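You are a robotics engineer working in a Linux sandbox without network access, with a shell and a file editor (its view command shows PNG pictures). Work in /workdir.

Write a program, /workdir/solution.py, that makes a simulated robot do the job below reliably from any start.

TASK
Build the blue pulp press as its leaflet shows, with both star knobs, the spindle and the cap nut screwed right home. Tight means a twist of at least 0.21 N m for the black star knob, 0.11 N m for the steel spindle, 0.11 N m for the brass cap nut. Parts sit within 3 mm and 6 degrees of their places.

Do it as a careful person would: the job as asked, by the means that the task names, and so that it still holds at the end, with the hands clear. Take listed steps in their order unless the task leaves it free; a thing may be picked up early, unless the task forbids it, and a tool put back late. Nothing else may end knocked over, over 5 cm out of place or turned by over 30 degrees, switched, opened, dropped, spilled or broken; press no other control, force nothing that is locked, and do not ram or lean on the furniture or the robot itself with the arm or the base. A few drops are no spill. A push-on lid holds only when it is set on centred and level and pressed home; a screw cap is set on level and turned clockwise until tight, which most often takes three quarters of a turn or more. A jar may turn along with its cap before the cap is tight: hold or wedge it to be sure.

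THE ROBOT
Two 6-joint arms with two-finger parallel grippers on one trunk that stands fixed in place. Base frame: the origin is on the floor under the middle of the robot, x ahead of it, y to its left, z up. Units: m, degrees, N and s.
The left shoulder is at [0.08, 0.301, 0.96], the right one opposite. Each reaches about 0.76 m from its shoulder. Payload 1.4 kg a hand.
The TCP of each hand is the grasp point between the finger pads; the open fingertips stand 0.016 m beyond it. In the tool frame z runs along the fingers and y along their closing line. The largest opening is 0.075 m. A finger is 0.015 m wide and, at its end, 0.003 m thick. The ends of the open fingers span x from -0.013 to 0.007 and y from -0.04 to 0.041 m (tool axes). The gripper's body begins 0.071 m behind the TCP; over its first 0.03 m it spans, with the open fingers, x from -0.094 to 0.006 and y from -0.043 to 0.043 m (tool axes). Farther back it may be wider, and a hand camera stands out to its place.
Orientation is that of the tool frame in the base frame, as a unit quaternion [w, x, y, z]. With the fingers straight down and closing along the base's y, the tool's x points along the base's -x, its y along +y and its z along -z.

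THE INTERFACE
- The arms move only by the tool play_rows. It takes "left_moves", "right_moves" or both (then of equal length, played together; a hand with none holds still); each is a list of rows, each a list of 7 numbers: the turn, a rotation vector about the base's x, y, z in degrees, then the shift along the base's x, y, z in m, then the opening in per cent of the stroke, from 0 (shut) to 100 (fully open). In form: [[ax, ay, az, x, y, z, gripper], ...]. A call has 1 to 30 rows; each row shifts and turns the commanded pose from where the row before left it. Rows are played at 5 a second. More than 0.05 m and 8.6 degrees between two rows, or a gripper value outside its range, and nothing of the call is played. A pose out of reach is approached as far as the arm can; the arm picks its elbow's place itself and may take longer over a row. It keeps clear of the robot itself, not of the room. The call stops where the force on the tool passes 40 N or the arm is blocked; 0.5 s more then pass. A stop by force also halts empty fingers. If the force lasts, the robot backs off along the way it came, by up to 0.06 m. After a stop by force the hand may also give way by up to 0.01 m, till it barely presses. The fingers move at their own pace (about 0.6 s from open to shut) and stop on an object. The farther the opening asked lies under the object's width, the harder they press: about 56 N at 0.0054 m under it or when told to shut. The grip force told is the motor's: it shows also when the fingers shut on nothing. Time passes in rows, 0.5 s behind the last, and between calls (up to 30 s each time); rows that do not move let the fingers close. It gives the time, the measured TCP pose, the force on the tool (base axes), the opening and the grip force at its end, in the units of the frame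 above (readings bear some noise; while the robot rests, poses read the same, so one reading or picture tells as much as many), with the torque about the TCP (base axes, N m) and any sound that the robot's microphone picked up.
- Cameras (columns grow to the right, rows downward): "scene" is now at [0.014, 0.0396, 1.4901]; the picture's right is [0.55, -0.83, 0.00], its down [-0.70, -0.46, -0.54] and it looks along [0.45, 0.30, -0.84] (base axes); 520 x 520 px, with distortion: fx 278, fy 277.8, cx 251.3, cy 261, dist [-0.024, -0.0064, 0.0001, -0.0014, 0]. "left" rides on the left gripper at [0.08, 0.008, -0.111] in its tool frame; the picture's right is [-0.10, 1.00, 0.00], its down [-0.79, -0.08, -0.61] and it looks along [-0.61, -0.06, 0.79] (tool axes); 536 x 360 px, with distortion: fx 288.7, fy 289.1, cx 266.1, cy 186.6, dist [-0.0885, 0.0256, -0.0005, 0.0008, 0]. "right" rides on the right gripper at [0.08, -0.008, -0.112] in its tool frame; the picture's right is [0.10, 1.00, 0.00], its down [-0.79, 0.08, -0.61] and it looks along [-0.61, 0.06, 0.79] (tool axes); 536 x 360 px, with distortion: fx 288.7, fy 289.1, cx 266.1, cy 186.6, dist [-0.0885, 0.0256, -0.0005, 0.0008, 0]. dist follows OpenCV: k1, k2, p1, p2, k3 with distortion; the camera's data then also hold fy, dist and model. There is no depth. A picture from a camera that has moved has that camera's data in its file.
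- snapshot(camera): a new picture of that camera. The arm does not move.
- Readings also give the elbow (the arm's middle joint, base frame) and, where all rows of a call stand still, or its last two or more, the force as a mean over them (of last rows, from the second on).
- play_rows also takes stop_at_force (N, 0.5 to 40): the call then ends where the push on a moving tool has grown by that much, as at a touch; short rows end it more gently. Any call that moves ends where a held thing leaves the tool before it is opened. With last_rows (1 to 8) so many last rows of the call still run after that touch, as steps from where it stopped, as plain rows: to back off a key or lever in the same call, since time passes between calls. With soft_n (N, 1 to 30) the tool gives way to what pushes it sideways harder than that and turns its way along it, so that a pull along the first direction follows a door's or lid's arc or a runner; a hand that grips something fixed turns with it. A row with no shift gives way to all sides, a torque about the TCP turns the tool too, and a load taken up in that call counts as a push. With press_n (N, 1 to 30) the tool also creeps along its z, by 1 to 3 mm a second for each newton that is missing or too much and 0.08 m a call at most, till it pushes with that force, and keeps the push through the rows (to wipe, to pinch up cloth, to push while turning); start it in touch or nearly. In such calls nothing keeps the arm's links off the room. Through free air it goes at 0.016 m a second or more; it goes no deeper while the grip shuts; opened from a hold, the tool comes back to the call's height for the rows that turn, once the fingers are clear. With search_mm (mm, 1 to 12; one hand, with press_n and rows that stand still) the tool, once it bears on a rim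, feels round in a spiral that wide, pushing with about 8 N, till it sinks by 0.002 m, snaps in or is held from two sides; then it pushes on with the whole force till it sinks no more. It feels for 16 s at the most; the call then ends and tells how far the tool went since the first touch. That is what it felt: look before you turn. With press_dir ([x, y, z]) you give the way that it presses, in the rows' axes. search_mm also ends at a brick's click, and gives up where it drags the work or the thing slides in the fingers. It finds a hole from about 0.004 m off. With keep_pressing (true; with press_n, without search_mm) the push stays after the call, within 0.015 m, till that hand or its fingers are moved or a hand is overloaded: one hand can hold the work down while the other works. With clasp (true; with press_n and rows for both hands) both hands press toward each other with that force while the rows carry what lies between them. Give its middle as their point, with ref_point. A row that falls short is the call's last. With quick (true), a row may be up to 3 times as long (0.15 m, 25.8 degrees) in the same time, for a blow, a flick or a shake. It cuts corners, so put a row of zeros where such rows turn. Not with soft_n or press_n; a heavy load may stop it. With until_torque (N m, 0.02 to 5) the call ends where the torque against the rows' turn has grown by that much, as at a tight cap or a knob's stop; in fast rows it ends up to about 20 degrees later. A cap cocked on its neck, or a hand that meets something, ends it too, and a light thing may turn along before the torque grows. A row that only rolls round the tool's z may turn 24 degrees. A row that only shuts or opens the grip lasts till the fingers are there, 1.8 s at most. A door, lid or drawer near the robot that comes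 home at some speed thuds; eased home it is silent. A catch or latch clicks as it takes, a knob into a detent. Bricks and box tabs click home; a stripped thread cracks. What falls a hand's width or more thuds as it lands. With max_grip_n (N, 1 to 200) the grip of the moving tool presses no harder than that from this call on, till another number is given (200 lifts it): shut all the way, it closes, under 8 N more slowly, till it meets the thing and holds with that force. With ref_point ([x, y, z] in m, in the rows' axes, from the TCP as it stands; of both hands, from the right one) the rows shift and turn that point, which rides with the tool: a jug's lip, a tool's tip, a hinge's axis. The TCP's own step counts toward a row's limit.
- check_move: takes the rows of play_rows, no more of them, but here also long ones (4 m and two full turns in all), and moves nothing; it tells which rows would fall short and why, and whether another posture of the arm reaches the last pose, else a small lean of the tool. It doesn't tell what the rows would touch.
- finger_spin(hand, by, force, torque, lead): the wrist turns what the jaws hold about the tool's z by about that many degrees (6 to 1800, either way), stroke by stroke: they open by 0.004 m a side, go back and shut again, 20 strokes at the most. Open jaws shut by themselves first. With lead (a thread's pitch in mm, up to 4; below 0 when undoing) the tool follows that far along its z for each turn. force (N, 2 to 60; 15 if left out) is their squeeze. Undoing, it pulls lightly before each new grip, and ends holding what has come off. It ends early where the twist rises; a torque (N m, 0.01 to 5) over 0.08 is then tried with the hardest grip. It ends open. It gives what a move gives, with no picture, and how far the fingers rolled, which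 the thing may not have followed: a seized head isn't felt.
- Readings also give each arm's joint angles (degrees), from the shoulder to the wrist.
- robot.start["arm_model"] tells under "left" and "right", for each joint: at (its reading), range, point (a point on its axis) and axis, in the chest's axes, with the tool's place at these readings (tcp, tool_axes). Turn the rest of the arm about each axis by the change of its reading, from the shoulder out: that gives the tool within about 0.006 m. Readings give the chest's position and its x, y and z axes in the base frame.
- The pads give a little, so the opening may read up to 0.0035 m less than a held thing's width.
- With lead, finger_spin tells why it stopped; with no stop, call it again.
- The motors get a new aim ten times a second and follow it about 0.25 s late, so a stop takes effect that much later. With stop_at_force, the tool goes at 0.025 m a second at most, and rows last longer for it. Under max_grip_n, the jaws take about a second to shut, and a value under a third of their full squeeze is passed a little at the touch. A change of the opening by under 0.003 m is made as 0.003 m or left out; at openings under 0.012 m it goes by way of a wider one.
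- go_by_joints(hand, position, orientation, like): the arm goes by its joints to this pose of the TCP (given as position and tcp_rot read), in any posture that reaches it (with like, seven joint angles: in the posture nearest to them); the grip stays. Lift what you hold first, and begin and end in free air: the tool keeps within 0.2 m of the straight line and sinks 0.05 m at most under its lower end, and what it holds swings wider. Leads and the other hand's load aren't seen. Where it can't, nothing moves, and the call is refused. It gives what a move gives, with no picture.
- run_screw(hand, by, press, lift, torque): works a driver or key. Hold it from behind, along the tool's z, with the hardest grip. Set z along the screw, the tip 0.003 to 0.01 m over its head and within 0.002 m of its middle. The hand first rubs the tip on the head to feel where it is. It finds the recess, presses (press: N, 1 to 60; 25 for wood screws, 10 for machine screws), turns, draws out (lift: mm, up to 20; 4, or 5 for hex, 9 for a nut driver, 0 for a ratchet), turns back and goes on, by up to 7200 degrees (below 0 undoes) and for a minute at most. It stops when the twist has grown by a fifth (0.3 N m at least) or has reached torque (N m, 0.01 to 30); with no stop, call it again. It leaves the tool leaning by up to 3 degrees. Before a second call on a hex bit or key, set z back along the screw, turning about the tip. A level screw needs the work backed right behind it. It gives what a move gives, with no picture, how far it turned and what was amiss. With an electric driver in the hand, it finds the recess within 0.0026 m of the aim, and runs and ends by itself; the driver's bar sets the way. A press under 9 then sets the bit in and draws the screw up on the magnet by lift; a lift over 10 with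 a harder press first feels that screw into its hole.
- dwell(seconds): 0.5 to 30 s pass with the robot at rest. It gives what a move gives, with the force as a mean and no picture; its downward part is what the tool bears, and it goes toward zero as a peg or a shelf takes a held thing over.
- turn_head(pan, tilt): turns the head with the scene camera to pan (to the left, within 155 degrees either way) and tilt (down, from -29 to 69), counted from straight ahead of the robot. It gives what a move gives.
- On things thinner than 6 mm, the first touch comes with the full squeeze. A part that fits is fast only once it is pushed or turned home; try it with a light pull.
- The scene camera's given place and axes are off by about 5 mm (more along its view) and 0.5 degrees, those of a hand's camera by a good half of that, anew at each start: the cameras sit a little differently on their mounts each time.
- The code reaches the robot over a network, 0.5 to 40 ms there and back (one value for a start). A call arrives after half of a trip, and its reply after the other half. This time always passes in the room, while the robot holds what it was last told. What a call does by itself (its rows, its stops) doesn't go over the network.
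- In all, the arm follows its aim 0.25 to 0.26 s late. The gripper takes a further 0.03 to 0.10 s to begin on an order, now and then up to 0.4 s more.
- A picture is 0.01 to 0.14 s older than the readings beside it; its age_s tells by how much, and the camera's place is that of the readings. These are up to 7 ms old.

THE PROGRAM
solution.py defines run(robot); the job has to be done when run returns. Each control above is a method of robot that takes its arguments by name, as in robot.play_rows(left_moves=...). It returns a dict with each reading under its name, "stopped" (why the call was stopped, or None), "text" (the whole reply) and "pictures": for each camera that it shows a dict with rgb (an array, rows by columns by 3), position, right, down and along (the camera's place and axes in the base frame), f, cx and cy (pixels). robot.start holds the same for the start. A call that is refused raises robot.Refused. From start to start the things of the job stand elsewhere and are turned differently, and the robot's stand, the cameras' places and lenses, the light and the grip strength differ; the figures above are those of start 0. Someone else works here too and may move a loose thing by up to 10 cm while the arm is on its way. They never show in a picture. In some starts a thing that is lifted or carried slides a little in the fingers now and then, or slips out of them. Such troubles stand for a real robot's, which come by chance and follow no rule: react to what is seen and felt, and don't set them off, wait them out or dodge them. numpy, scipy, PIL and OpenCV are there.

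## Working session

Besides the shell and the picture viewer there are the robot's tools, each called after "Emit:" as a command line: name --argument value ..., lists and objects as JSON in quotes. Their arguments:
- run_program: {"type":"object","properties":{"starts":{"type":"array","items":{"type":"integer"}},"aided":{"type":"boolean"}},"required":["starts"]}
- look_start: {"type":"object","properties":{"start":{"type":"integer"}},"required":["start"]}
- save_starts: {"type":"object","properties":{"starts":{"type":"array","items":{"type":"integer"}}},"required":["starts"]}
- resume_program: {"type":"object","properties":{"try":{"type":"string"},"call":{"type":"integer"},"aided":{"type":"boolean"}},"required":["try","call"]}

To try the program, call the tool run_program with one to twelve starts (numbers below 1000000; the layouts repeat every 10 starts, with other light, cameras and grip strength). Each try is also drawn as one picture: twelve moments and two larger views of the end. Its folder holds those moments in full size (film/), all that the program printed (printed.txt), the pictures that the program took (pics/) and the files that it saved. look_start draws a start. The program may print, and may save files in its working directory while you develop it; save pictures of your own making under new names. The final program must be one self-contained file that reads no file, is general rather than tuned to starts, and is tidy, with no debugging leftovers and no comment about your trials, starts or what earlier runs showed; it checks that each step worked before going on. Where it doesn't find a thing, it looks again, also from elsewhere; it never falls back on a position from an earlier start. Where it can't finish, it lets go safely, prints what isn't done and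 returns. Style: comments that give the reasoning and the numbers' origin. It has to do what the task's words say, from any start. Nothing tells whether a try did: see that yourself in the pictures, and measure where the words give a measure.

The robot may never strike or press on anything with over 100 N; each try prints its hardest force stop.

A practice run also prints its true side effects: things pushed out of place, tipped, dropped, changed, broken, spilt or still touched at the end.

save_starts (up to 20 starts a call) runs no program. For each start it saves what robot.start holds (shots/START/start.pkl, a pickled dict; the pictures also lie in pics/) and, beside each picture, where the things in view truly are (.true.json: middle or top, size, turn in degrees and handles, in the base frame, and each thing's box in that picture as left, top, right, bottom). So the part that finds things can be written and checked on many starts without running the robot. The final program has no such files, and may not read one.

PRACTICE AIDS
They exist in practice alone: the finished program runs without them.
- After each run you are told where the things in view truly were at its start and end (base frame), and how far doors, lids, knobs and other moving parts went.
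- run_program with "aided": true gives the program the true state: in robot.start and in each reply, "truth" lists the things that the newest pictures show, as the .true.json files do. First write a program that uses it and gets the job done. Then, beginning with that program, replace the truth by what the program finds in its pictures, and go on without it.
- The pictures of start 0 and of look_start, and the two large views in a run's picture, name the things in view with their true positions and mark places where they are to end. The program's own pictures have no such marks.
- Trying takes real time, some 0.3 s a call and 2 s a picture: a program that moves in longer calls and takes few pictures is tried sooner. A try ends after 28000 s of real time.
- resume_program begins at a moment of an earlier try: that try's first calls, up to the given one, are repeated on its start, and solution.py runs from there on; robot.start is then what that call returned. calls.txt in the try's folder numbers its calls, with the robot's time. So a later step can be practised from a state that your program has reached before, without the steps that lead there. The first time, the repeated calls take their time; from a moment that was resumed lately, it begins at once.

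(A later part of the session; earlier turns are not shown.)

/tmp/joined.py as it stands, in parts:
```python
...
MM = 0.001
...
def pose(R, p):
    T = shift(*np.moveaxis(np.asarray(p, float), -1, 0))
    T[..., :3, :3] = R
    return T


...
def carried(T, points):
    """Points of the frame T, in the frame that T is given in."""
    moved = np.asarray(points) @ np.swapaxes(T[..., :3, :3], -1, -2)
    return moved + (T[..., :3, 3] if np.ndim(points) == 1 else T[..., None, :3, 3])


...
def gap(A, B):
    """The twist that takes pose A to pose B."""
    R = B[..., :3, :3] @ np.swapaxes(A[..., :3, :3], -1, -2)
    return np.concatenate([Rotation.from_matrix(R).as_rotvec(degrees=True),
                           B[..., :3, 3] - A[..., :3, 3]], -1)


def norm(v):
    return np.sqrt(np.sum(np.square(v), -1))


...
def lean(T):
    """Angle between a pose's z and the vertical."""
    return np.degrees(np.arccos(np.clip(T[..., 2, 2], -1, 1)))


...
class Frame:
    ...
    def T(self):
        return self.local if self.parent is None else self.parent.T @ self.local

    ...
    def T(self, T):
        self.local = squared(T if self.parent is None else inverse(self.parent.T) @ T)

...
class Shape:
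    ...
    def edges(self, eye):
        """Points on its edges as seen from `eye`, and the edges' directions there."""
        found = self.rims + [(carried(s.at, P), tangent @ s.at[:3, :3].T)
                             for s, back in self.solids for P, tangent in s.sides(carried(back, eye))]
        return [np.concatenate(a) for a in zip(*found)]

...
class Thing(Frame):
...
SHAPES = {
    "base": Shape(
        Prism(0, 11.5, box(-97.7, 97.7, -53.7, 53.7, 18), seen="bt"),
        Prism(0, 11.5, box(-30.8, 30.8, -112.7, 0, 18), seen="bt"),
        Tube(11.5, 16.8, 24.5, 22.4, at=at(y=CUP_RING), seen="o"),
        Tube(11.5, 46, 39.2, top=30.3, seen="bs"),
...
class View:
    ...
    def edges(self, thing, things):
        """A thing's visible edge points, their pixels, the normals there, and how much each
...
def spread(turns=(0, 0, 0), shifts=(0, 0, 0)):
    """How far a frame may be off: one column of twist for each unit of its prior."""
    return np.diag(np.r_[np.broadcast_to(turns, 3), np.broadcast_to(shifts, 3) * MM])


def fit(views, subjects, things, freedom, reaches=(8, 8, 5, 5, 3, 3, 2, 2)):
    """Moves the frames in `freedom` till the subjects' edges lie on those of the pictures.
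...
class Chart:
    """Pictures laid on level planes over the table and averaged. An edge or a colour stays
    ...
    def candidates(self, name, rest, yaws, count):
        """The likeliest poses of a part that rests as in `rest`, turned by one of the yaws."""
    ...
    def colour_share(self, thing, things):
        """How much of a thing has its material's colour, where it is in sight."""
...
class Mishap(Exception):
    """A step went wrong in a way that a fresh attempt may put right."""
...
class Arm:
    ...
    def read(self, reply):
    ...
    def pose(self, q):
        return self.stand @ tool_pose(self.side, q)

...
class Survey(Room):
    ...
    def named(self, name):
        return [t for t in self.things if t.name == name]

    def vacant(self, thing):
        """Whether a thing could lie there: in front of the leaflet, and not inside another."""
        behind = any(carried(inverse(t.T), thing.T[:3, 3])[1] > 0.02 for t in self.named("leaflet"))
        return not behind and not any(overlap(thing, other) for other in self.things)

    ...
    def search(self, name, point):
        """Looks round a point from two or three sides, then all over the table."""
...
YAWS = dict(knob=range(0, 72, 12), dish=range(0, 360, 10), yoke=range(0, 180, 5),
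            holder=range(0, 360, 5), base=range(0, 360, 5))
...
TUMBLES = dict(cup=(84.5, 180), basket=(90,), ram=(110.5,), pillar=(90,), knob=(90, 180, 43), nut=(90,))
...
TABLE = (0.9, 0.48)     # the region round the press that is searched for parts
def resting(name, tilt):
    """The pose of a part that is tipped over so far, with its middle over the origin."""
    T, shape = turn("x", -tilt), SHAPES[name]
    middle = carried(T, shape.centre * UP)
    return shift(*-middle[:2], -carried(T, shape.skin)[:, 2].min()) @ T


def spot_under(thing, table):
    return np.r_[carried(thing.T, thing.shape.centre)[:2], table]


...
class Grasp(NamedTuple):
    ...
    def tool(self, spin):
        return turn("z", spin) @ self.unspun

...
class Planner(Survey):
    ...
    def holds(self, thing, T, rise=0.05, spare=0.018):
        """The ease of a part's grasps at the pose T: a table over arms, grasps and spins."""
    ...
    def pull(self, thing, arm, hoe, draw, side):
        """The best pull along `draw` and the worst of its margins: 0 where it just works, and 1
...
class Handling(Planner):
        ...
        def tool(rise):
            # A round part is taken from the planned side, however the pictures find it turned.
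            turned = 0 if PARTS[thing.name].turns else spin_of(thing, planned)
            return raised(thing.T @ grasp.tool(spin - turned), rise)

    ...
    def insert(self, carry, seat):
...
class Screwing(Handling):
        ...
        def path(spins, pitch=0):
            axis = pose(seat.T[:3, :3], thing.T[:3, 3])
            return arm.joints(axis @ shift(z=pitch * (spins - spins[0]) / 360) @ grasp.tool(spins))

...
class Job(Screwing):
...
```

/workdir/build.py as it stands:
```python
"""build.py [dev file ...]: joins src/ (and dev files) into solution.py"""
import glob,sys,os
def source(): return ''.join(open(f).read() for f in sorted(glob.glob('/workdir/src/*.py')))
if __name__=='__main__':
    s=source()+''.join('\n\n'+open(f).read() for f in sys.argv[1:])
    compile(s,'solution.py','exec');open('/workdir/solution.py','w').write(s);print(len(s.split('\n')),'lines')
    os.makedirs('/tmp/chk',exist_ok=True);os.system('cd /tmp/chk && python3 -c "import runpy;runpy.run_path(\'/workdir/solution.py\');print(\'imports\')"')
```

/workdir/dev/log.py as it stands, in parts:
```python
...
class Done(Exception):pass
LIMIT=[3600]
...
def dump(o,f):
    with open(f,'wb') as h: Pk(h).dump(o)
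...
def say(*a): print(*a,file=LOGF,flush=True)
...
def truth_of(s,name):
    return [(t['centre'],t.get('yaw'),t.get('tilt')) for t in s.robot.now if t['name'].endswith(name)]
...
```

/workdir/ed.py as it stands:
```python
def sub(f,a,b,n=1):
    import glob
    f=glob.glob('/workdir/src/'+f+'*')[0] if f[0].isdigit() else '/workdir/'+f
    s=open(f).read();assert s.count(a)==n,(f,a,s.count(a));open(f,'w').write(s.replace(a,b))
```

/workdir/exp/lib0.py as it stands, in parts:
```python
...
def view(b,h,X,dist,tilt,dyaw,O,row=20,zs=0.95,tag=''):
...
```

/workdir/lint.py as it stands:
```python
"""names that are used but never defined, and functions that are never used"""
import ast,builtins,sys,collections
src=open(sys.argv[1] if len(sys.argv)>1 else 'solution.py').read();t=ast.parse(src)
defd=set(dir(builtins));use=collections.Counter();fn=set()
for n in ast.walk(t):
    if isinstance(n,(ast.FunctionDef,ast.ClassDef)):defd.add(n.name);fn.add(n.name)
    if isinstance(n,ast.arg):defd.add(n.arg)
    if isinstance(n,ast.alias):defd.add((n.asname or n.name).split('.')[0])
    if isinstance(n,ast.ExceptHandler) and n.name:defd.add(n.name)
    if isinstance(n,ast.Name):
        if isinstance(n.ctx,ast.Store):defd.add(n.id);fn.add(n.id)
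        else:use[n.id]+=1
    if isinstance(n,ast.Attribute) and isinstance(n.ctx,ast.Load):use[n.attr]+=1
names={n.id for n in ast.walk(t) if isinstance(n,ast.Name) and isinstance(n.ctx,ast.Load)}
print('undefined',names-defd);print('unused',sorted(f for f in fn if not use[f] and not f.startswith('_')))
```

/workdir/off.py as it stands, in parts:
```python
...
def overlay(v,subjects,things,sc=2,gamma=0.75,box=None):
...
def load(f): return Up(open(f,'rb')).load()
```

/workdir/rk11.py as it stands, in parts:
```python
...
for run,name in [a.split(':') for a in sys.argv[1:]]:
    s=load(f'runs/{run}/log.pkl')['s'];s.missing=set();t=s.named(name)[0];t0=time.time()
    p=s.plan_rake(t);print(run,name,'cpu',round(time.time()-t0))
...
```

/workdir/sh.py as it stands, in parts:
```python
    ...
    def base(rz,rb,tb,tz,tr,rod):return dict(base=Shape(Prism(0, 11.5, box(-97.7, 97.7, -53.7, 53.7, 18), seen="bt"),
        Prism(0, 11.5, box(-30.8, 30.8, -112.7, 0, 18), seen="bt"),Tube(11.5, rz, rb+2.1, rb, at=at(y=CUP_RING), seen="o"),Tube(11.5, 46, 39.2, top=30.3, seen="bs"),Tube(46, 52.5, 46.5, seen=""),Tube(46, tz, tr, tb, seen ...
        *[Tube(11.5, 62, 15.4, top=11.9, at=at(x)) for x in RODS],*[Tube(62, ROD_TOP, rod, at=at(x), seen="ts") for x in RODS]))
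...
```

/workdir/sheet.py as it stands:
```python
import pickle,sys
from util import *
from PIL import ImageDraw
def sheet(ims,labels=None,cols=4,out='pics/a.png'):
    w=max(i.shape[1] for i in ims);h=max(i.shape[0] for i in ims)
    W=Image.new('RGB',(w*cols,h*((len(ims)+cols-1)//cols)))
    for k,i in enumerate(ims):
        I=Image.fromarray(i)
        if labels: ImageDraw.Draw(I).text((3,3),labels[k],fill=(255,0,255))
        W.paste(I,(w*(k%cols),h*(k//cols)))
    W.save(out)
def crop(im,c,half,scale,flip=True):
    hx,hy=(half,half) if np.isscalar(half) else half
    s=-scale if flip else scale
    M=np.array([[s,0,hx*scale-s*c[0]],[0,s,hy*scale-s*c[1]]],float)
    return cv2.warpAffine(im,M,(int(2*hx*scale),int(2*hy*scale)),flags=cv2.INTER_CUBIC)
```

View /tmp/t.png

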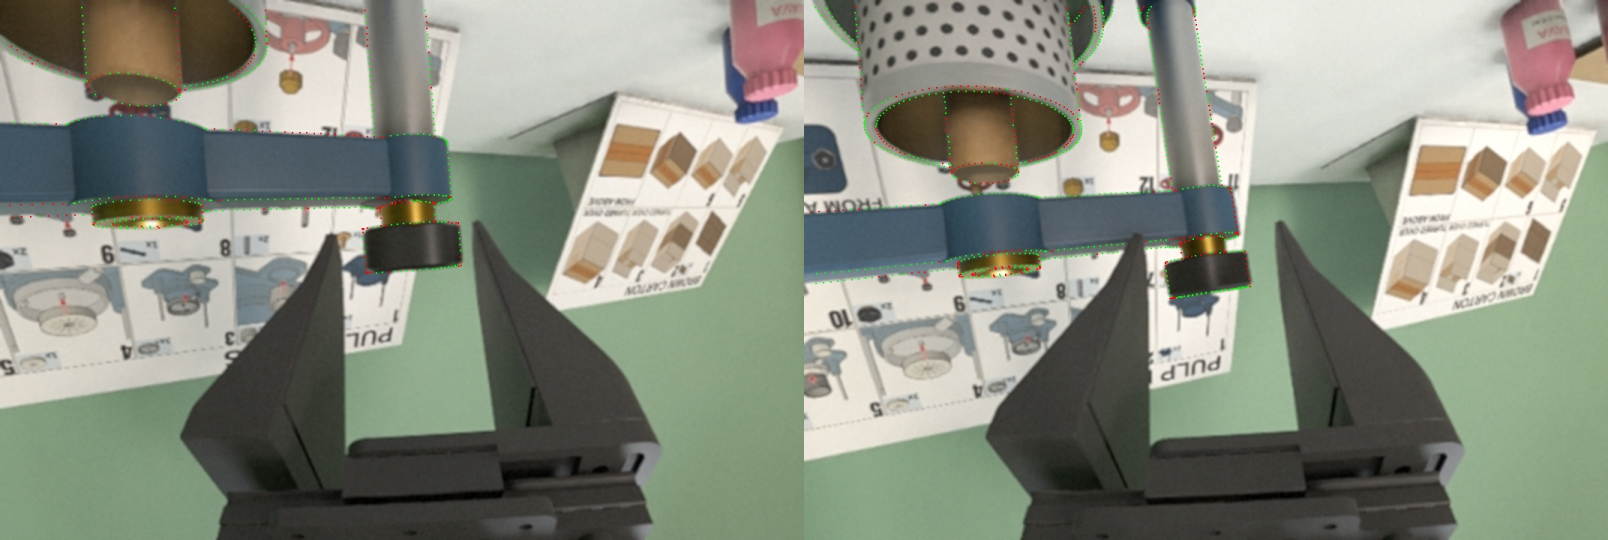

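```bash
cd /workdir && grep -n "FORCED DROP" -A22 runs/026_start81/dev.txt | cut -c1-260; cat src/45_search.py | sed -n 1,135p
```

```text
219:FORCED DROP knob 94.63039165273301 [ 0.38 -0.24  0.8 ]
220-[544] mishap forced drop
221-[556] spot knob 0 0.33 0 0.0908 0 0.20 0 0.0817 90 0.17 90 0.0875 90 0.15 90 0.12 180 0.36 180 0.0983 180 0.11 180 0.0390 43 0.20 43 0.0942 43 0.26 43 0.0362
222-[556] again #74 False
223-[556] spot knob 0 0.33 0 0.0908 0 0.20 0 0.0817 90 0.17 90 0.0875 90 0.15 90 0.12 180 0.36 180 0.0983 180 0.11 180 0.0390 43 0.20 43 0.0942 43 0.26 43 0.0362
224-[556] again #75 False
225-[559] spot knob 0 0.38 0 0.12 0 0.13 0 0.0817 90 0.14 90 0.0815 90 0.0709 90 0.0848 180 0.30 180 0.14 180 0.11 180 0.12 43 0.24 43 0.0942 43 0.26 43 0.0230
226-[559] again #76 False
227-[559] spot knob 0 0.38 0 0.12 0 0.13 0 0.0817 90 0.14 90 0.0815 90 0.0709 90 0.0848 180 0.30 180 0.14 180 0.11 180 0.12 43 0.24 43 0.0942 43 0.26 43 0.0230
228-[559] again #77 False
229-[584] spot knob 0 0.19 0 0.13 0 0.16 0 0.17 90 0.17 90 0.0984 90 0.0953 90 0.13 180 0.24 180 0.0993 180 0.14 180 0.10 43 0.16 43 0.0657 43 0.0379 43 0.10
230-[584] again #78 False
231-[584] spot knob 0 0.19 0 0.13 0 0.16 0 0.17 90 0.17 90 0.0984 90 0.0953 90 0.13 180 0.24 180 0.0993 180 0.14 180 0.10 43 0.16 43 0.0657 43 0.0379 43 0.10
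232-[584] again #79 False
233-[607] spot knob 0 0.14 0 0.13 0 0.14 0 0.17 90 0.17 90 0.11 90 0.0933 90 0.11 180 0.26 180 0.0993 180 0.0809 180 0.10 43 0.19 43 0.0657 43 0.10 43 0.0950
234-[607] again #80 False
235-[607] spot knob 0 0.14 0 0.13 0 0.14 0 0.17 90 0.17 90 0.11 90 0.0933 90 0.11 180 0.26 180 0.0993 180 0.0809 180 0.10 43 0.19 43 0.0657 43 0.10 43 0.0950
236-[607] again #81 False
237-   truth [([0.401, -0.292, 0.75], -108.0, 180), ([0.617, -0.459, 0.75], -128.0, 0)] believed [0.375, -0.227, 0.845]
238-[607] mishap the knob is nowhere to be seen
239-[613] spot knob 0 0.38 0 0.22 0 0.22 0 0.20 90 0.17 90 0.17 90 0.13 90 0.0945 180 0.34 180 0.16 180 0.0842 180 0.0928 43 0.13 43 0.12 43 0.14 43 0.17
240-[613] again #82 False
241-[613] spot knob 0 0.38 0 0.22 0 0.22 0 0.20 90 0.17 90 0.17 90 0.13 90 0.0945 180 0.34 180 0.16 180 0.0842 180 0.0928 43 0.13 43 0.12 43 0.14 43 0.17


# ------------------------------------------------------------ finding things on the table

# Ranges of brightness, warmth (log red over blue) and greenness, with the table as white.
MATERIALS = {
    "blue": ((0.15, 0.6), (-1.1, -0.4), (-0.05, 0.22)),
    "wood": ((0.4, 1.05), (0.35, 0.95), (-0.02, 0.14)),
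    "brass": ((0.3, 1.3), (0.45, 2.5), (0.14, 0.8)),
    "red": ((0.15, 0.55), (0.6, 1.7), (-0.8, -0.22)),
    "black": ((-1, 0.35), (-0.25, 0.25), (-0.12, 0.18)),
    "steel": ((0.2, 2), (-0.25, 0.25), (-0.06, 0.22)),
    "white": ((0.55, 1.5), (-0.12, 0.12), (-0.06, 0.06)),
}
MADE_OF = dict(base="blue", yoke="blue", holder="wood", ram="wood", nut="brass", wheel="red",
               knob="black", cup="white", disc="white", dish="steel", basket="steel",
               pillar="steel", spindle="steel")


def tints(view, centre):
    """A picture's brightness, warmth and greenness against the table round `centre`."""
    x, y = grid(*[np.linspace(-0.3, 0.3, 40)] * 2)
    P = centre + np.c_[x, y, 0 * x]
    smooth = cv2.GaussianBlur(view.rgb.astype(np.float32), (0, 0), 0.8)
    uv = view.project(P[view.shows(P, [])])
    seen = sampled(smooth, uv[None])[0] if len(uv) > 50 else smooth.reshape(-1, 3)
    seen = seen[np.argsort(seen.sum(1))]
    rgb = smooth / np.median(seen[int(0.55 * len(seen)):int(0.9 * len(seen))], 0)
    r, g, b = np.log(rgb + 0.02).transpose(2, 0, 1)
    return np.dstack([rgb.mean(2), r - b, g - (r + b) / 2])


def likeness(tint, material):
    """1 inside a material's ranges, fading to 0 just outside."""
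    low, high = np.array(MATERIALS[material], np.float32).T
    return np.clip(1 - (np.maximum(low - tint, tint - high) / [0.08, 0.1, 0.04]).max(-1), 0, 1)


def innards(shape):
    """Points well inside a shape: from any side they show its colour."""
    low, high = shape.skin.min(0), shape.skin.max(0)
    P = np.random.default_rng(0).uniform(low, high, (4000, 3))
    depth = -shape.distance(P)
    return P[depth > min(0.5 * depth.max(), 3 * MM)][:40]


def unblocked(view, known, table):
    """Where a picture shows neither the robot itself nor things that are known."""
    u, v = grid(*[np.arange(1.5, n, 4) for n in view.size])
    lens = np.c_[np.diag(view.focal), view.middle]
    xy = cv2.undistortPoints(np.c_[u, v][:, None], np.r_[lens, [[0, 0, 1]]], view.lens)[:, 0]
    rays = unit(np.c_[xy, np.ones(len(xy))]) @ view.camera.T[:3, :3].T
    far = (view.eye[2] - table) / np.maximum(-rays[:, 2:], 0.2)
    clear = in_sight(view.eye + rays * far, view.eye, view.hands + list(known), view.balls)
    clear = np.float32(clear.reshape(len(set(u)), -1).T)
    return cv2.resize(cv2.erode(clear, np.ones((3, 3)), borderValue=0), tuple(view.size))


class Chart:
    """Pictures laid on level planes over the table and averaged. An edge or a colour stays
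    sharp only on the plane at its own height, so a shape can be slid over all of them."""

    CELL = 2 * MM

    def __init__(self, views, origin, size, known=()):
        self.views, self.origin = views, origin
        self.cells = (np.array(size) / (4 * self.CELL)).astype(int) * 4
        self.tints = [tints(v, origin[:3, 3]) for v in views]
        self.open = [unblocked(v, known, origin[2, 3]) for v in views]
        self.layers = {}

    def place(self, i, j, z=0.0):
        """The pose of cell (i, j), which counts along the origin's x and y."""
        middle = (self.cells - 1) / 2
        return self.origin @ shift((i - middle[0]) * self.CELL, (j - middle[1]) * self.CELL, z)

    def laid(self, z):
        """For each picture, its pixels on the plane at height z and how much they count."""
        i, j = np.meshgrid(*[np.arange(1.5, n, 4) for n in self.cells], indexing="ij")
        P = self.place(i, j, z)[..., :3, 3]
        for view, clear in zip(self.views, self.open):
            uv = view.project(P).astype(np.float32)
            sight = view.eye - P
            detail = view.focal[0] * MM * np.sqrt(np.abs(sight[..., 2]) / norm(sight) ** 3)
            weight = cv2.erode(np.float32(sampled(clear, uv) * np.minimum(detail, 0.8)),
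                               np.ones((3, 3)))
            yield [cv2.resize(a, tuple(self.cells[::-1])) for a in (uv, weight)]

    def layer(self, z, cue):
        """The mean over the pictures of a cue on the plane at z mm."""
        if (z, cue) not in self.layers:
            total, weights = 0, 0.05
            for view, tint, (uv, weight) in zip(self.views, self.tints, self.laid(z * MM)):
                if cue == "edges":
                    # Complex numbers, their angle twice that of the edge's normal.
                    gy, gx = slopes(sampled(view.rgb, uv))
                    xx, yy, xy = (cv2.GaussianBlur((a * b).sum(2), (0, 0), 0.7)
                                  for a, b in ((gx, gx), (gy, gy), (gx, gy)))
                    value = (xx - yy + 2j * xy) / (xx + yy + (2 * FAINT_EDGE) ** 2)
                elif cue == "glints":
                    # Bare steel is full of small lights and darks; shadows are smooth.
                    busy = np.minimum(np.hypot(*map(norm, view.slope)) / CLEAR_EDGE, 1)
                    bare = cv2.erode(np.float32(likeness(tint, "steel")), np.ones((3, 3)))
                    value = sampled(cv2.GaussianBlur(busy * bare, (0, 0), 1), uv)
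                elif cue == "vivid":
                    value = np.float32(norm(sampled(tint, uv)[..., 1:] - [0, 0.05]) > 0.4)
                else:
                    value = likeness(sampled(tint, uv), cue)
                total, weights = total + value * weight, weights + weight
            self.layers[z, cue] = (np.complex64 if cue == "edges" else np.float32)(total / weights)
        return self.layers[z, cue]

    def slide(self, cue, P, factors=1):
        """For each cell, the mean of a cue at points P from it, each times its factor."""
        total, step = np.zeros(self.cells, np.complex64), 4 if cue == "edges" else 8
        for p, factor in zip(P, np.complex64(factors * np.ones(len(P)))):
            layer = self.layer(step * int(round(p[2] / MM / step)), cue)
            d = np.rint(p[:2] / self.CELL).astype(int).clip(-self.cells, self.cells)
            here, there = (tuple(map(slice, np.maximum(e, 0), self.cells + np.minimum(e, 0)))
                           for e in (-d, d))
            total[here] += layer[there] * factor
        return total.real / len(P)

    def candidates(self, name, rest, yaws, count):
        """The likeliest poses of a part that rests as in `rest`, turned by one of the yaws."""
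        shape = SHAPES[name]
        above = carried(inverse(rest), carried(rest, shape.centre) + [0, 0, 1])
        P, tangent = shape.edges(above)
        keep = ~shape.hides(P, above) & (np.abs(tangent @ rest[2, :3]) < 0.4)
        every = 1 + keep.sum() // 100
        P, tangent, inner = P[keep][::every], tangent[keep][::every], innards(shape)
        a = np.linspace(0, 2 * np.pi, 30, endpoint=False)
        round_it = shape.centre + np.c_[0 * a, 30 * np.sin(a), 58 * np.cos(a)] * MM
        merit = []
        for T in turn("z", np.array(yaws, float)) @ rest:
```

```bash
cd /workdir && sed -n 135,230p src/45_search.py; cat src/40_vision.py; grep -n "again #.* True" -B1 runs/026_start81/dev.txt | cut -c1-260; cat tb4.py
```

```text
        for T in turn("z", np.array(yaws, float)) @ rest:
            if name == "spindle":
                # It mirrors the table and is too small to show an outline from afar.
                merit.append(self.slide("glints", carried(T, inner))
                             - self.slide("glints", carried(T, round_it)))
            else:
                factors = -np.exp(-2j * np.radians(bearing(tangent @ T[:3, :3].T)))
                hue = self.slide(MADE_OF[name], carried(T, inner[:12]))
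                merit.append(self.slide("edges", carried(T, P), factors) * np.minimum(hue / 0.6, 1))
        best, yaw, found = np.max(merit, 0), np.array(yaws)[np.argmax(merit, 0)], []
        while len(found) < count and best.max() > 0.03:
            i, j = np.unravel_index(best.argmax(), best.shape)
            found.append(self.place(i, j) @ turn("z", yaw[i, j]) @ rest)
            cv2.circle(best, (int(j), int(i)), int(0.6 * shape.radius / self.CELL), 0, -1)
        return found

    def colour_share(self, thing, things):
        """How much of a thing has its material's colour, where it is in sight."""
        P, shares = carried(thing.T, innards(thing.shape)), [[0]]
        for view, tint in zip(self.views, self.tints):
            uv = view.project(P[view.shows(P, things)])
            if len(uv):
                shares.append(likeness(sampled(tint, uv[None])[0], MADE_OF[thing.name]))
        return np.concatenate(shares).mean()


# The spindle mirrors the table, so that its outline alone is too faint to go by. These weights
# were fitted to pictures of it and of its look-alikes. Each row is for 100 samples of a region;
# the columns are for being in sight at all, vivid colour, fine detail, a tint unlike that of
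# the surroundings, and slopes along and across the axis (for edges: their normal).
SPINDLE_WEIGHTS = np.float32([[-3.3, 0.0, 2.5, 3.1, 4.1, 0.0],      # thread
                              [-0.1, -1.8, 0.2, 2.8, 0.0, -1.3],    # collar
                              [-1.0, -1.5, 1.0, 3.3, 0.0, 2.2],     # shaft and tip
                              [-0.6, 1.5, 0.0, -0.4, -2.7, -0.4],   # the 6 mm round it
                              [-2.0, 1.1, 4.4, -2.4, 10.9, -1.6]])  # edges


def steel_cues(view, things, table):
    """Two images: the first four cues of SPINDLE_WEIGHTS, and the products of the slopes.
    Other colourless things and the leaflet are blanked out."""
    blur = lambda image, width: cv2.GaussianBlur(np.float32(image), (0, 0), width)
    tint, level = tints(view, table), np.log(view.rgb.mean(2) + 20)
    grey = np.float32(likeness(tint, "steel"))
    bare = cv2.erode(grey, np.ones((3, 3)))
    detail = blur(np.square(blur(level, 0.8) - blur(level, 2)), 1)
    green = np.uint8(np.clip(128 + 400 * tint[..., 2], 0, 255))
    unlike = np.minimum(np.abs(np.float32(green) - cv2.medianBlur(green, 41)) / 24, 1)
    plain = [t for t in things if MADE_OF.get(t.name, "white") in ("white", "black", "steel")]
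    clear, (gx, gy) = unblocked(view, plain, table[2]), view.slope
    return (np.dstack([clear, clear * (1 - grey), clear * bare * detail / (detail + 0.03 ** 2),
                       clear * bare * unlike]),
            np.dstack([clear * bare * blur((a * b).sum(2), 0.7)
                       for a, b in ((gx, gx), (gy, gy), (gx, gy))]))


def spindle_regions(T, eye):
    """Points 1.5 mm apart on a plane through the spindle that faces the eye, and which of
    its regions is seen at each."""
    middle, eye = SHAPES["spindle"].centre, carried(inverse(T), eye)
    aside = unit(np.cross([0, 0, 1], middle - eye))
    a, b = np.mgrid[-35:36, -14:15] * 1.5 * MM
    P = middle + np.outer(a, np.cross(unit(middle - eye), aside)) + np.outer(b, aside)
    rays, region = 0.12 * unit(P - eye), np.full(len(P), -1)
    far_to_near = list(zip(SHAPES["spindle"].solids, (0, 0, 1, 2, 2)))[::1 if eye[2] > middle[2] else -1]
    for (solid, _), number in far_to_near:
        region[solid.blocks(P - rays / 2, rays, 0)] = number
    apart = cv2.distanceTransform(np.uint8(region < 0).reshape(a.shape), cv2.DIST_L2, 3).ravel()
    region[(apart > 0) & (apart < 4.5)] = 3
    return carried(T, P[region >= 0]), region[region >= 0]


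def spindle_merits(view, cues, things, poses, moves):
    """A table of the evidence for the spindle at each pose, shifted by each of the moves.
    One close picture gives 6 to 18 where it is, and seldom over 4 by chance."""
    merits = np.zeros((len(poses), len(moves)))
    for merit, T in zip(merits, poses):
        spindle = Thing("spindle", SHAPES["spindle"], T)
        P, region = spindle_regions(T, view.eye)
        shown, middle = view.shows(P, things), carried(T, spindle.shape.centre)
        if shown.any() and view.inside(view.project(middle)):
            _, edges, normals, _ = view.edges(spindle, things + [spindle])
            axis = unit(view.project(middle + MM * T[:3, 2]) - view.project(middle))
            x, y = np.float32(np.r_[np.tile(axis, (shown.sum(), 1)), normals]).T
            uv = (np.r_[view.project(P[shown]), edges]
                  + (view.project(middle + moves) - view.project(middle))[:, None])
            xx, yy, xy = sampled(cues[1], uv).transpose(2, 0, 1)
            along = np.maximum(xx * x * x + yy * y * y + 2 * xy * x * y, 0)
            slope = np.dstack([along, np.maximum(xx + yy - along, 0)])
            seen = np.dstack([sampled(cues[0], uv), slope / (slope + 0.06 ** 2)])
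            weights = SPINDLE_WEIGHTS[np.r_[region[shown], np.full(len(edges), 4)]]
            merit += seen.reshape(len(moves), -1) @ weights.ravel() / 100
    return merits


# --------------------------------------------------------------------------- pictures

class View:
    """A picture, the frame of its camera, and the hands and arms that stood in its way."""

    def __init__(self, picture, camera, hands, balls):
        self.rgb, self.camera, self.hands, self.balls = picture["rgb"], camera, hands, balls
        self.focal = np.array([picture["f"], picture["fy"]])
        self.middle = np.array([picture["cx"], picture["cy"]])
        self.lens = picture["dist"]
        self.size = np.array(self.rgb.shape[1::-1])
        self.slope = slopes(self.rgb)

    @property
    def eye(self):
        return self.camera.T[:3, 3]

    def project(self, P):
        """Pixels of points; those behind the camera or far aside land outside the picture."""
        C = carried(inverse(self.camera.T), P)
        xy = C[..., :2] / np.maximum(C[..., 2:], 1e-6)
        x, y, rr = xy[..., 0], xy[..., 1], np.square(xy).sum(-1)
        k1, k2, p1, p2, k3 = self.lens
        bent = (xy * (1 + rr * (k1 + rr * (k2 + rr * k3)))[..., None]
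                + np.stack([2 * p1 * x * y + p2 * (rr + 2 * x * x),
                            2 * p2 * x * y + p1 * (rr + 2 * y * y)], -1))
        return np.where((rr < 2.2)[..., None], bent * self.focal + self.middle, -99.0)

    def inside(self, uv):
        return ((uv > 3) & (uv < self.size - 4)).all(-1)

    def shows(self, P, things):
        """Which of the points are in the picture with nothing in front of them."""
        shown = self.inside(self.project(P))
        shown[shown] = in_sight(P[shown], self.eye, self.hands + list(things), self.balls)
        return shown

    def edges(self, thing, things):
        """A thing's visible edge points, their pixels, the normals there, and how much each
        counts: samples that lie within 3 px of each other tell nothing new."""
        T = thing.T
        P, tangent = thing.shape.edges(carried(inverse(T), self.eye))
        P, tangent = carried(T, P), tangent @ T[:3, :3].T
        shown = self.shows(P, things)
        P, tangent = P[shown], tangent[shown]
        uv = self.project(P)
        along = (self.project(P + 0.1 * EDGE_STEP * tangent) - uv) * 10
        return P, uv, unit(along)[:, ::-1] * [-1, 1], np.minimum(norm(along) / 3, 1)

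    def contrast(self, uv, normal):
        """The colour's slope across and along the expected edges."""
        gx, gy = (sampled(g, uv) for g in self.slope)
        nx, ny = normal[..., :1], normal[..., 1:]
        return norm(gx * nx + gy * ny), norm(gx * ny - gy * nx)

    def match(self, uv, normal, reach):
        """Offset to the best edge within `reach` px along each normal, and its clearness."""
        offsets = np.arange(-reach, reach + 0.01, 0.5)
        a, b = self.contrast(uv[:, None] + offsets[:, None] * normal[:, None], normal[:, None])
        peak = np.zeros(a.shape, bool)
        peak[:, 1:-1] = (a[:, 1:-1] > a[:, :-2]) & (a[:, 1:-1] >= a[:, 2:])
        merit = (peak & (a > 1.5 * b)) * np.minimum(a, CLEAR_EDGE)
        merit = merit * np.exp(-2 * (offsets / reach) ** 2)
        i, j = np.arange(len(uv)), merit.argmax(1).clip(1, len(offsets) - 2)
        before, top, after = a[i, j - 1], a[i, j], a[i, j + 1]
        summit = 0.25 * (before - after) / np.minimum(before - 2 * top + after, -1e-9)
        found = merit[i, j] > 0
        return (np.where(found, offsets[j] + summit, 0),
                found * np.clip((top - FAINT_EDGE) / (CLEAR_EDGE - FAINT_EDGE), 0, 1))


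# Slopes as a share of the local brightness for each px: the cameras' grain stays under the
# first figure, and the outline of a white part on the white table reaches about half the second.
FAINT_EDGE, CLEAR_EDGE = 0.02, 0.09


def slopes(rgb):
    smooth = cv2.GaussianBlur(rgb.astype(np.float32), (0, 0), 0.7)
    level = cv2.GaussianBlur(smooth.mean(2), (0, 0), 3)[..., None] + 30
    return [cv2.Scharr(smooth, -1, *d) / (32 * level) for d in ((1, 0), (0, 1))]


def sampled(image, uv):
    """An image's values at a table of pixels."""
    return cv2.remap(image, uv.astype(np.float32), None, cv2.INTER_LINEAR)


def in_sight(P, eye, things, balls):
    clear = (passing(P, eye, balls[:, :3]) > balls[:, 3]).all(1)
    for thing in things:
        clear[clear] = ~thing.hides(P[clear], eye)
    return clear


def spread(turns=(0, 0, 0), shifts=(0, 0, 0)):
    """How far a frame may be off: one column of twist for each unit of its prior."""
    return np.diag(np.r_[np.broadcast_to(turns, 3), np.broadcast_to(shifts, 3) * MM])


def fit(views, subjects, things, freedom, reaches=(8, 8, 5, 5, 3, 3, 2, 2)):
    """Moves the frames in `freedom` till the subjects' edges lie on those of the pictures.

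    `things` may hide them. Returns the share of each subject's edges that was found, the
    length of edge in view (in samples), and each frame's remaining covariance.
    """
    ends = np.cumsum([A.shape[1] for A in freedom.values()])
    blocks = {frame: slice(end - A.shape[1], end)
              for (frame, A), end in zip(freedom.items(), ends)}
    state = np.zeros(ends[-1])
    for reach in reaches:
        rows, offsets, weights = [np.zeros((0, len(state)))], [[]], [[]]
        found, in_view = dict.fromkeys(subjects, 0), dict.fromkeys(subjects, 1e-9)
        for view, thing in itertools.product(views, subjects):
            P, uv, normal, share = view.edges(thing, things)
            if len(P) == 0:
                continue
            offset, clear = view.match(uv, normal, reach)
            found[thing] += share @ ((np.abs(offset) < 1) * np.minimum(4 * clear, 1))
            in_view[thing] += share.sum()
            pull = np.stack([((view.project(P + 1e-5 * e) - uv) * normal).sum(1) / 1e-5
                             for e in np.eye(3)], 1)
            J = np.zeros((len(P), len(state)))
            for sign, chain in ((1, thing.chain()), (-1, view.camera.chain())):
                for frame in (f for f in chain if f in freedom):
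                    lever = np.radians(np.cross(P - frame.T[:3, 3], pull))
                    J[:, blocks[frame]] += sign * np.c_[lever, pull] @ freedom[frame]
            rows.append(J), offsets.append(offset), weights.append(share * clear)
        J, offset, weight = map(np.concatenate, (rows, offsets, weights))
        step = np.zeros(len(state))
        for _ in range(4):
            w = weight / (1 + ((offset - J @ step) / (reach / 4)) ** 2)
            information = J.T @ (J * w[:, None]) + np.eye(len(state))
            step = np.linalg.solve(information, J.T @ (w * offset) - state)
        state += step
        changes = {f: inverse(f.T) @ nudged(f.T, A @ step[blocks[f]]) for f, A in freedom.items()}
        for frame, change in changes.items():
            frame.local = squared(frame.local @ change)
    doubt = np.linalg.inv(information)
    return ({t: found[t] / in_view[t] for t in subjects}, in_view,
            {f: A @ doubt[blocks[f], blocks[f]] @ A.T for f, A in freedom.items()})


def hunt(views, subjects, things, frame, twists):
    """Gives `frame` the one of many small twists that lays most edges on the pictures'. The
    largest has to gain 8 clear samples, so that grain alone moves nothing."""
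    motions = nudged(frame.T, twists) @ inverse(frame.T)
    size = norm(twists / np.diag(spread(1, 1))) ** 2
    merit = -4 * CLEAR_EDGE * size / size.max()
    for view in views:
        riding = frame in view.camera.chain()
        for thing in subjects:
            P, _, normal, share = view.edges(thing, things)
            every = max(1, len(P) // 120)
            if len(P):
                uv = view.project(carried(inverse(motions) if riding else motions, P[::every]))
                a, b = view.contrast(uv, normal[None, ::every])
                merit += every * np.clip(a - b, 0, CLEAR_EDGE / 2) @ share[::every]
    frame.T = nudged(frame.T, twists[merit.argmax()])


def twist_grid(*directions):
    """All sums of multiples: each direction is (twist, how many times either way)."""
    counts = grid(*[np.arange(-n, n + 1) for _, n in directions])
    return sum(np.outer(c, twist) for c, (twist, _) in zip(counts, directions))


def turning(axis, degrees, about=np.zeros(3)):
    """A small turn as a twist; `about` is its centre, from the frame's origin."""
    return degrees * np.r_[axis, np.radians(np.cross(about, axis))]


def sliding(axis, mm):
    return np.r_[0, 0, 0, np.asarray(axis) * mm * MM]
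257-[671] spot knob 0 0.44 0 0.19 0 0.0822 0 0.34 90 0.12 90 0.22 90 0.18 90 0.13 180 0.49 180 0.16 180 0.19 180 0.18 43 0.20 43 0.18 43 0.20 43 0.13
258:[671] again #90 True
from mock import *
import solution as S
S.START=60;S.say=print;exec(open('dev/t_drop.py').read(),S.__dict__);S.DROP.update({60:dict(pillar=(90,.06),knob=(130,.06),basket=(90,.07))});S.SEATLOSS.update({60:['wheel']})
os.environ['K']='mishap,at seat'
_g=S.Arm.grip
s=job(0);s.screw=lambda *a:None
_lf=S.let_fall
def lf(s,arm): s.robot.width=0;_lf(s,arm)
S.let_fall=lf
def again(s,t): t.parent=None;t.T=shift(*spot_under(t,s.table))@resting(t.name,TUMBLES.get(t.name,[0])[0]);print('AGAIN',t.name)
S.Survey.find_again=again
S.Survey.place_view=lambda s,v:v
J.advance=Job.advance;S.Job.persevere=S._persevere;s.build();s.finish();print(s.placed)
```

```bash
cd /workdir && cat > k1.py <<'EOF'
from off import *
ims=[]
D=load('runs/026_start81/my/090.pkl');k=D['subjects'][0];print(k.T.round(3))
V=[load(f'runs/026_start81/my/%03d.pkl'%n)['views'][0] for n in (74,76,82,84,90)]
th=[t for t in D['things']]+[k]
for v in V:
    c=carried(k.T,k.shape.centre)
    ims.append(np.vstack([overlay(v,[],th,6,box=(c,28)),overlay(v,[k],th,6,box=(c,28))]));print(norm(v.eye-c),fit([v],[k],th,{k:spread((0,0,0),(0,0,0))},(2,))[0][k])
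cv2.imwrite('/tmp/t.png',np.hstack(ims)[:,:,::-1])
EOF
python3 k1.py
```

```text
[[ 0.83  0.55 -0.    0.4 ]
 [ 0.55 -0.83  0.   -0.29]
 [ 0.   -0.   -1.    0.76]
 [ 0.    0.    0.    1.  ]]
0.2843723074564756 0.4531630555289379
0.2854598455039037 0.5411601097982561
0.23546051319034658 0.9252690225422185
0.24791984230668743 0.5299190409272221
0.28396799220815067 0.6885321060930296
```

View /tmp/t.png

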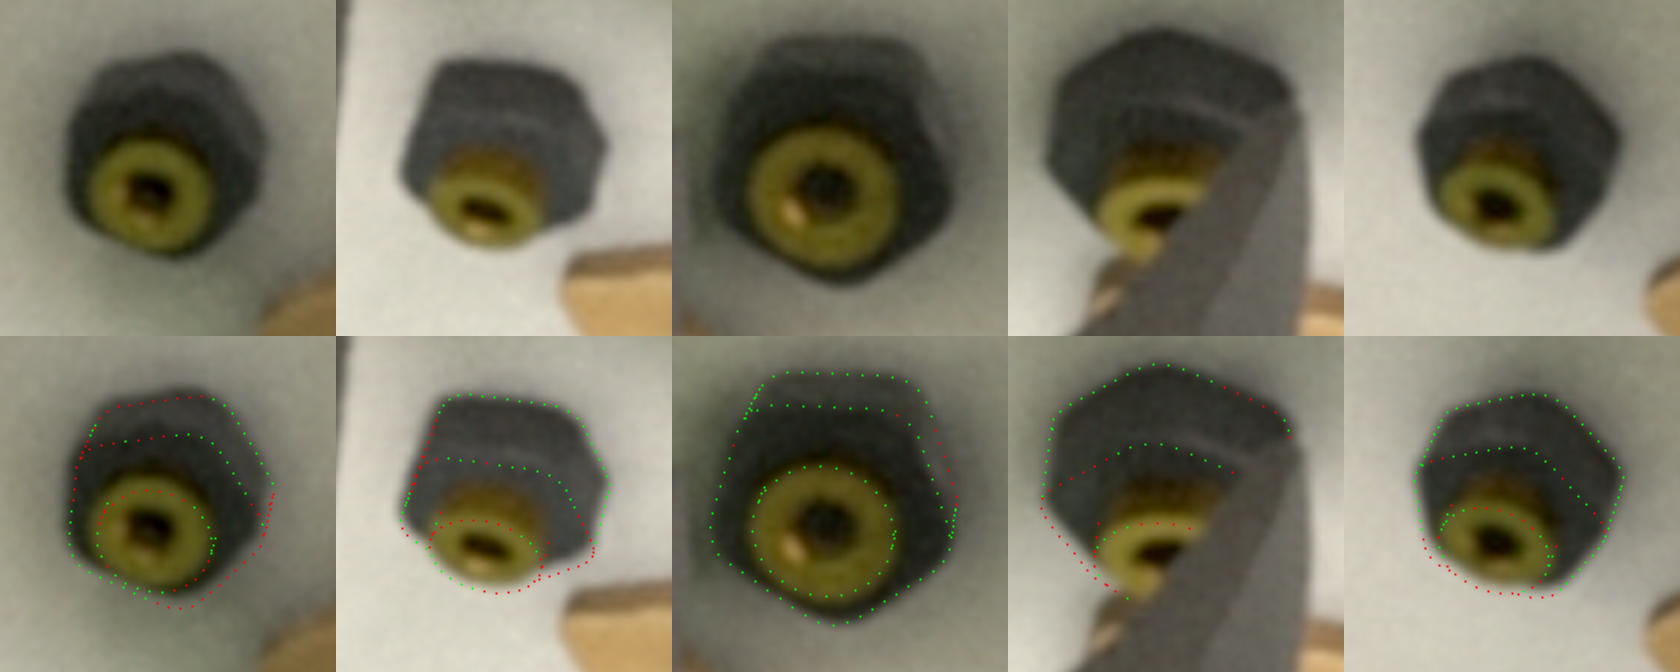

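```bash
cd /workdir && cat > k2.py <<'EOF'
from off import *
def both(s,thing,views):
    known=[t for t in s.things if t is not thing]+[thing]
    best=sorted(views,key=lambda v:-v.edges(thing,known)[3].sum())[:5]
    f,n,_=fit(best,[thing],known,{thing:spread((0,0,8),(4,4,0))},(4,3,2,2));o=[f[thing]*(n[thing]>15)]
    for mm in (.5,1.):
        kept={v.camera:v.camera.local for v in best}
        f,n,_=fit(best,[thing],known,{c:spread(0,mm) for c in kept},(3,2,2));o.append(f[thing]*(n[thing]>15))
        for c,l in kept.items():c.local=l
    return o
R=[]
for f in sys.argv[2:]:
    D=load(f+'/log.pkl');s=D['s'];V=D['V'];allth=s.things
    ch=Chart(V,s.base.T,TABLE,[s.base]+s.named('leaflet'))
    for name in ('knob','nut','cup','pillar','dish','disc','basket','ram','wheel','yoke'):
        s.things=[t for t in allth if t.name!=name];real=[t for t in allth if t.name==name]
        for tilt in (0,*TUMBLES.get(name,())[:2]):
            yaws=range(0,360,12) if tilt%180 else YAWS.get(name,[0])
            G=[Thing(name,SHAPES[name],T) for T in ch.candidates(name,resting(name,tilt),yaws,12)]
            for t in list(filter(s.vacant,G))[:4]:
                o=np.array(both(s,t,V))*min(ch.colour_share(t,s.things)/.5,1)*s.vacant(t)
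                d=min(norm(spot_under(t,0)-spot_under(r,0)) for r in real)
                R.append((f,name,tilt,d,*o))
    s.things=allth
pickle.dump(R,open(sys.argv[1],'wb'))
EOF
(OMP_NUM_THREADS=1 python3 k2.py /tmp/ka.pkl runs/026_start8[0-6] &  OMP_NUM_THREADS=1 python3 k2.py /tmp/kb.pkl runs/026_start8[7-9] runs/024_start5[0369]; wait) ; cat > k3.py <<'EOF'
import pickle,numpy as np
np.set_printoptions(precision=2,suppress=True,linewidth=200)
R=pickle.load(open('/tmp/ka.pkl','rb'))+pickle.load(open('/tmp/kb.pkl','rb'))
for name in ('knob','nut','cup','pillar','dish','disc','basket','ram','wheel','yoke'):
    T=np.array([r[4:] for r in R if r[1]==name and r[2]==0 and r[3]<.006]);F=np.array([r[4:] for r in R if r[1]==name and r[2]==0 and r[3]>.03]+[[0,0,0]])
    F2=np.array([r[4:] for r in R if r[1]==name and r[2]>0 and r[3]>.03]+[[0,0,0]]);W=np.array([r[4:] for r in R if r[1]==name and r[2]>0 and r[3]<.03]+[[0,0,0]])
    print('%7s'%name,len(T),'true min',T.min(0),'mean',T.mean(0),'| false max',F.max(0),'tumbled',F2.max(0),'| wrong tumble',W.max(0))
EOF
python3 k3.py
```

```text
   knob 33 true min [0.25 0.27 0.31] mean [0.62 0.66 0.71] | false max [0 0 0] tumbled [0.19 0.19 0.21] | wrong tumble [0.62 0.65 0.66]
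    nut 28 true min [0.25 0.33 0.42] mean [0.66 0.72 0.76] | false max [0.46 0.47 0.47] tumbled [0.28 0.28 0.29] | wrong tumble [0.56 0.58 0.64]
    cup 14 true min [0.57 0.56 0.57] mean [0.72 0.75 0.75] | false max [0.4  0.42 0.45] tumbled [0.56 0.55 0.55] | wrong tumble [0.64 0.66 0.71]
 pillar 25 true min [0.57 0.64 0.65] mean [0.71 0.76 0.76] | false max [0.28 0.28 0.28] tumbled [0.35 0.35 0.36] | wrong tumble [0. 0. 0.]
   dish 14 true min [0.58 0.62 0.62] mean [0.64 0.68 0.69] | false max [0.28 0.28 0.28] tumbled [0 0 0] | wrong tumble [0 0 0]
   disc 14 true min [0.81 0.86 0.87] mean [0.9  0.93 0.93] | false max [0.48 0.53 0.56] tumbled [0 0 0] | wrong tumble [0 0 0]
 basket 14 true min [0.58 0.6  0.61] mean [0.65 0.68 0.68] | false max [0.22 0.26 0.28] tumbled [0.27 0.27 0.28] | wrong tumble [0.37 0.4  0.41]
    ram 14 true min [0.76 0.86 0.86] mean [0.85 0.89 0.9 ] | false max [0.27 0.28 0.3 ] tumbled [0.22 0.24 0.25] | wrong tumble [0.31 0.32 0.31]
  wheel 14 true min [0.63 0.71 0.74] mean [0.71 0.8  0.81] | false max [0 0 0] tumbled [0 0 0] | wrong tumble [0 0 0]
   yoke 14 true min [0.61 0.65 0.67] mean [0.76 0.82 0.83] | false max [0.34 0.36 0.36] tumbled [0 0 0] | wrong tumble [0 0 0]
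```

```bash
cd /workdir && diff -rq src old/src_026; cat > /tmp/e4.py <<'EOF'
import sys;sys.path.insert(0,'/workdir')
from ed import sub
sub('70','''        found, in_view, _ = fit(best, [thing], known, {thing: spread((0, 0, 8), (4, 4, 0))},
                                (4, 3, 2, 2))
        return found[thing] * (in_view[thing] > 15)
''','''        fit(best, [thing], known, {thing: spread((0, 0, 8), (4, 4, 0))}, (4, 3, 2, 2))
        # Each picture may be off by a mm, which would cost a small part half of its edges.
        mounts = {view.camera: view.camera.local for view in best}
        found, in_view, _ = fit(best, [thing], known, dict.fromkeys(mounts, spread(0, 1)), (3, 2, 2))
        for camera, mount in mounts.items():
            camera.local = mount
        return found[thing] * (in_view[thing] > 15)
''')
sub('70','matches = [(0.425, None)]','matches = [(0.45, None)]')
sub('70','''Even a faint part shows over 0.43 of its
        edges, and chance matches stay below that, unless it may also have tumbled."""''','''Even a faint part shows over half of its
        edges, and chance matches seldom reach that, unless it may also have tumbled."""''')
sub('75','''        # A tilt of 25 degrees reaches well and leaves the camera a good view. Pads that lean
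        # by over 30 degrees can't get round a lying part, but for a shaft that has room under it.
        good = good * (1 - (155 - lean(tools)) ** 2 / 8000) * (lean(tools) > 105)
''','''        # A tilt of 25 degrees reaches well and leaves the camera a good view; tilted backwards,
        # it looks straight down and can't tell heights. Pads that lean by over 30 degrees can't
        # get round a lying part, but for a shaft that has room under it.
        good = good * (1 - (155 - lean(tools)) ** 2 / 8000) * (lean(tools) > 105)
        good *= 1 + 0.5 * np.minimum(tools[..., 2, 0], 0)
''')
sub('85','''            ready = arm.pose(path(spins[:1])[0])
''','''            ready = arm.pose(path(spins[:1])[0])
            if norm(gap(arm.hand.T, ready)[3:]) > CAUGHT:
                raise Mishap("the fingers have caught on the press")
''')
sub('80','''        # Friction leaves about 10 mm at worst. With more, trimming would lean on something.
        blocked = norm(gap(arm.hand.T, tool(2 * MM))[3:]) > 0.014
''','''        blocked = norm(gap(arm.hand.T, tool(2 * MM))[3:]) > CAUGHT
''')
sub('80','''WOBBLE =''','''CAUGHT = 0.014      # friction leaves a hand 10 mm off at worst; with more, it leans on something
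WOBBLE =''')
EOF
python3 /tmp/e4.py && cat > dev/t_rake.py <<'EOF'
def _stop(s,thing,seat): raise Done('fetch only')
Job.advance=_stop
_rake=Handling.rake
def rake(s,thing,pull):
    say('   before',truth_of(s,thing.name),'hoe',bool(pull.hoe),(pull.start[:3,3]*1e3).round(),((pull.end-pull.start)[:3,3]*1e3).round())
    _rake(s,thing,pull);say('   after',truth_of(s,thing.name),truth_of(s,'pillar'),truth_of(s,'base'),'holds',s.holds(thing,thing.T).max())
Handling.rake=rake
EOF
cat > dev/cfg.py <<'EOF'
LIMIT[0]=2400
SKIP={}
STRESS={}
EOF
python3 build.py dev/log.py dev/t_go.py dev/t_rake.py dev/cfg.py && python3 lint.py
```

```text
Files src/60_room.py and old/src_026/60_room.py differ
Files src/70_survey.py and old/src_026/70_survey.py differ
Files src/75_planning.py and old/src_026/75_planning.py differ
Files src/80_handling.py and old/src_026/80_handling.py differ
Files src/90_run.py and old/src_026/90_run.py differ
imports
2931 lines
undefined set()
unused ['persistent_id', 'persistent_load', 'reducer_override', 'restore', 'sh', 'true_pose']
```

```bash
cd /workdir && python3 - <<'EOF'
import glob,re,numpy as np
o=[]
for f in glob.glob('runs/02[456]_*/dev.txt'):
    L=open(f).read().split('\n')
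    for a,b in zip(L,L[1:]):
        if re.search(r'\] (stroke|high) ',a) and b.startswith('   trim [[') and ',' in b:
            v=[float(x) for x in re.split(r'[ \]]',b[10:])[0].split(',')];o.append((np.linalg.norm(v),f[5:16]))
o.sort();print(len(o),[(round(a,1),b) for a,b in o[-12:]])
EOF
```

```text
18 [(np.float64(3.4), '026_start87'), (np.float64(3.6), '024_start53'), (np.float64(3.9), '026_start86'), (np.float64(4.6), '024_start54'), (np.float64(4.7), '026_start83'), (np.float64(5.4), '024_start53'), (np.float64(6.2), '024_start53'), (np.float64(9.5), '024_start56'), (np.float64(9.6), '024_start57'), (np.float64(9.7), '024_start56'), (np.float64(10.3), '024_start56'), (np.float64(30.6), '026_start83')]
```

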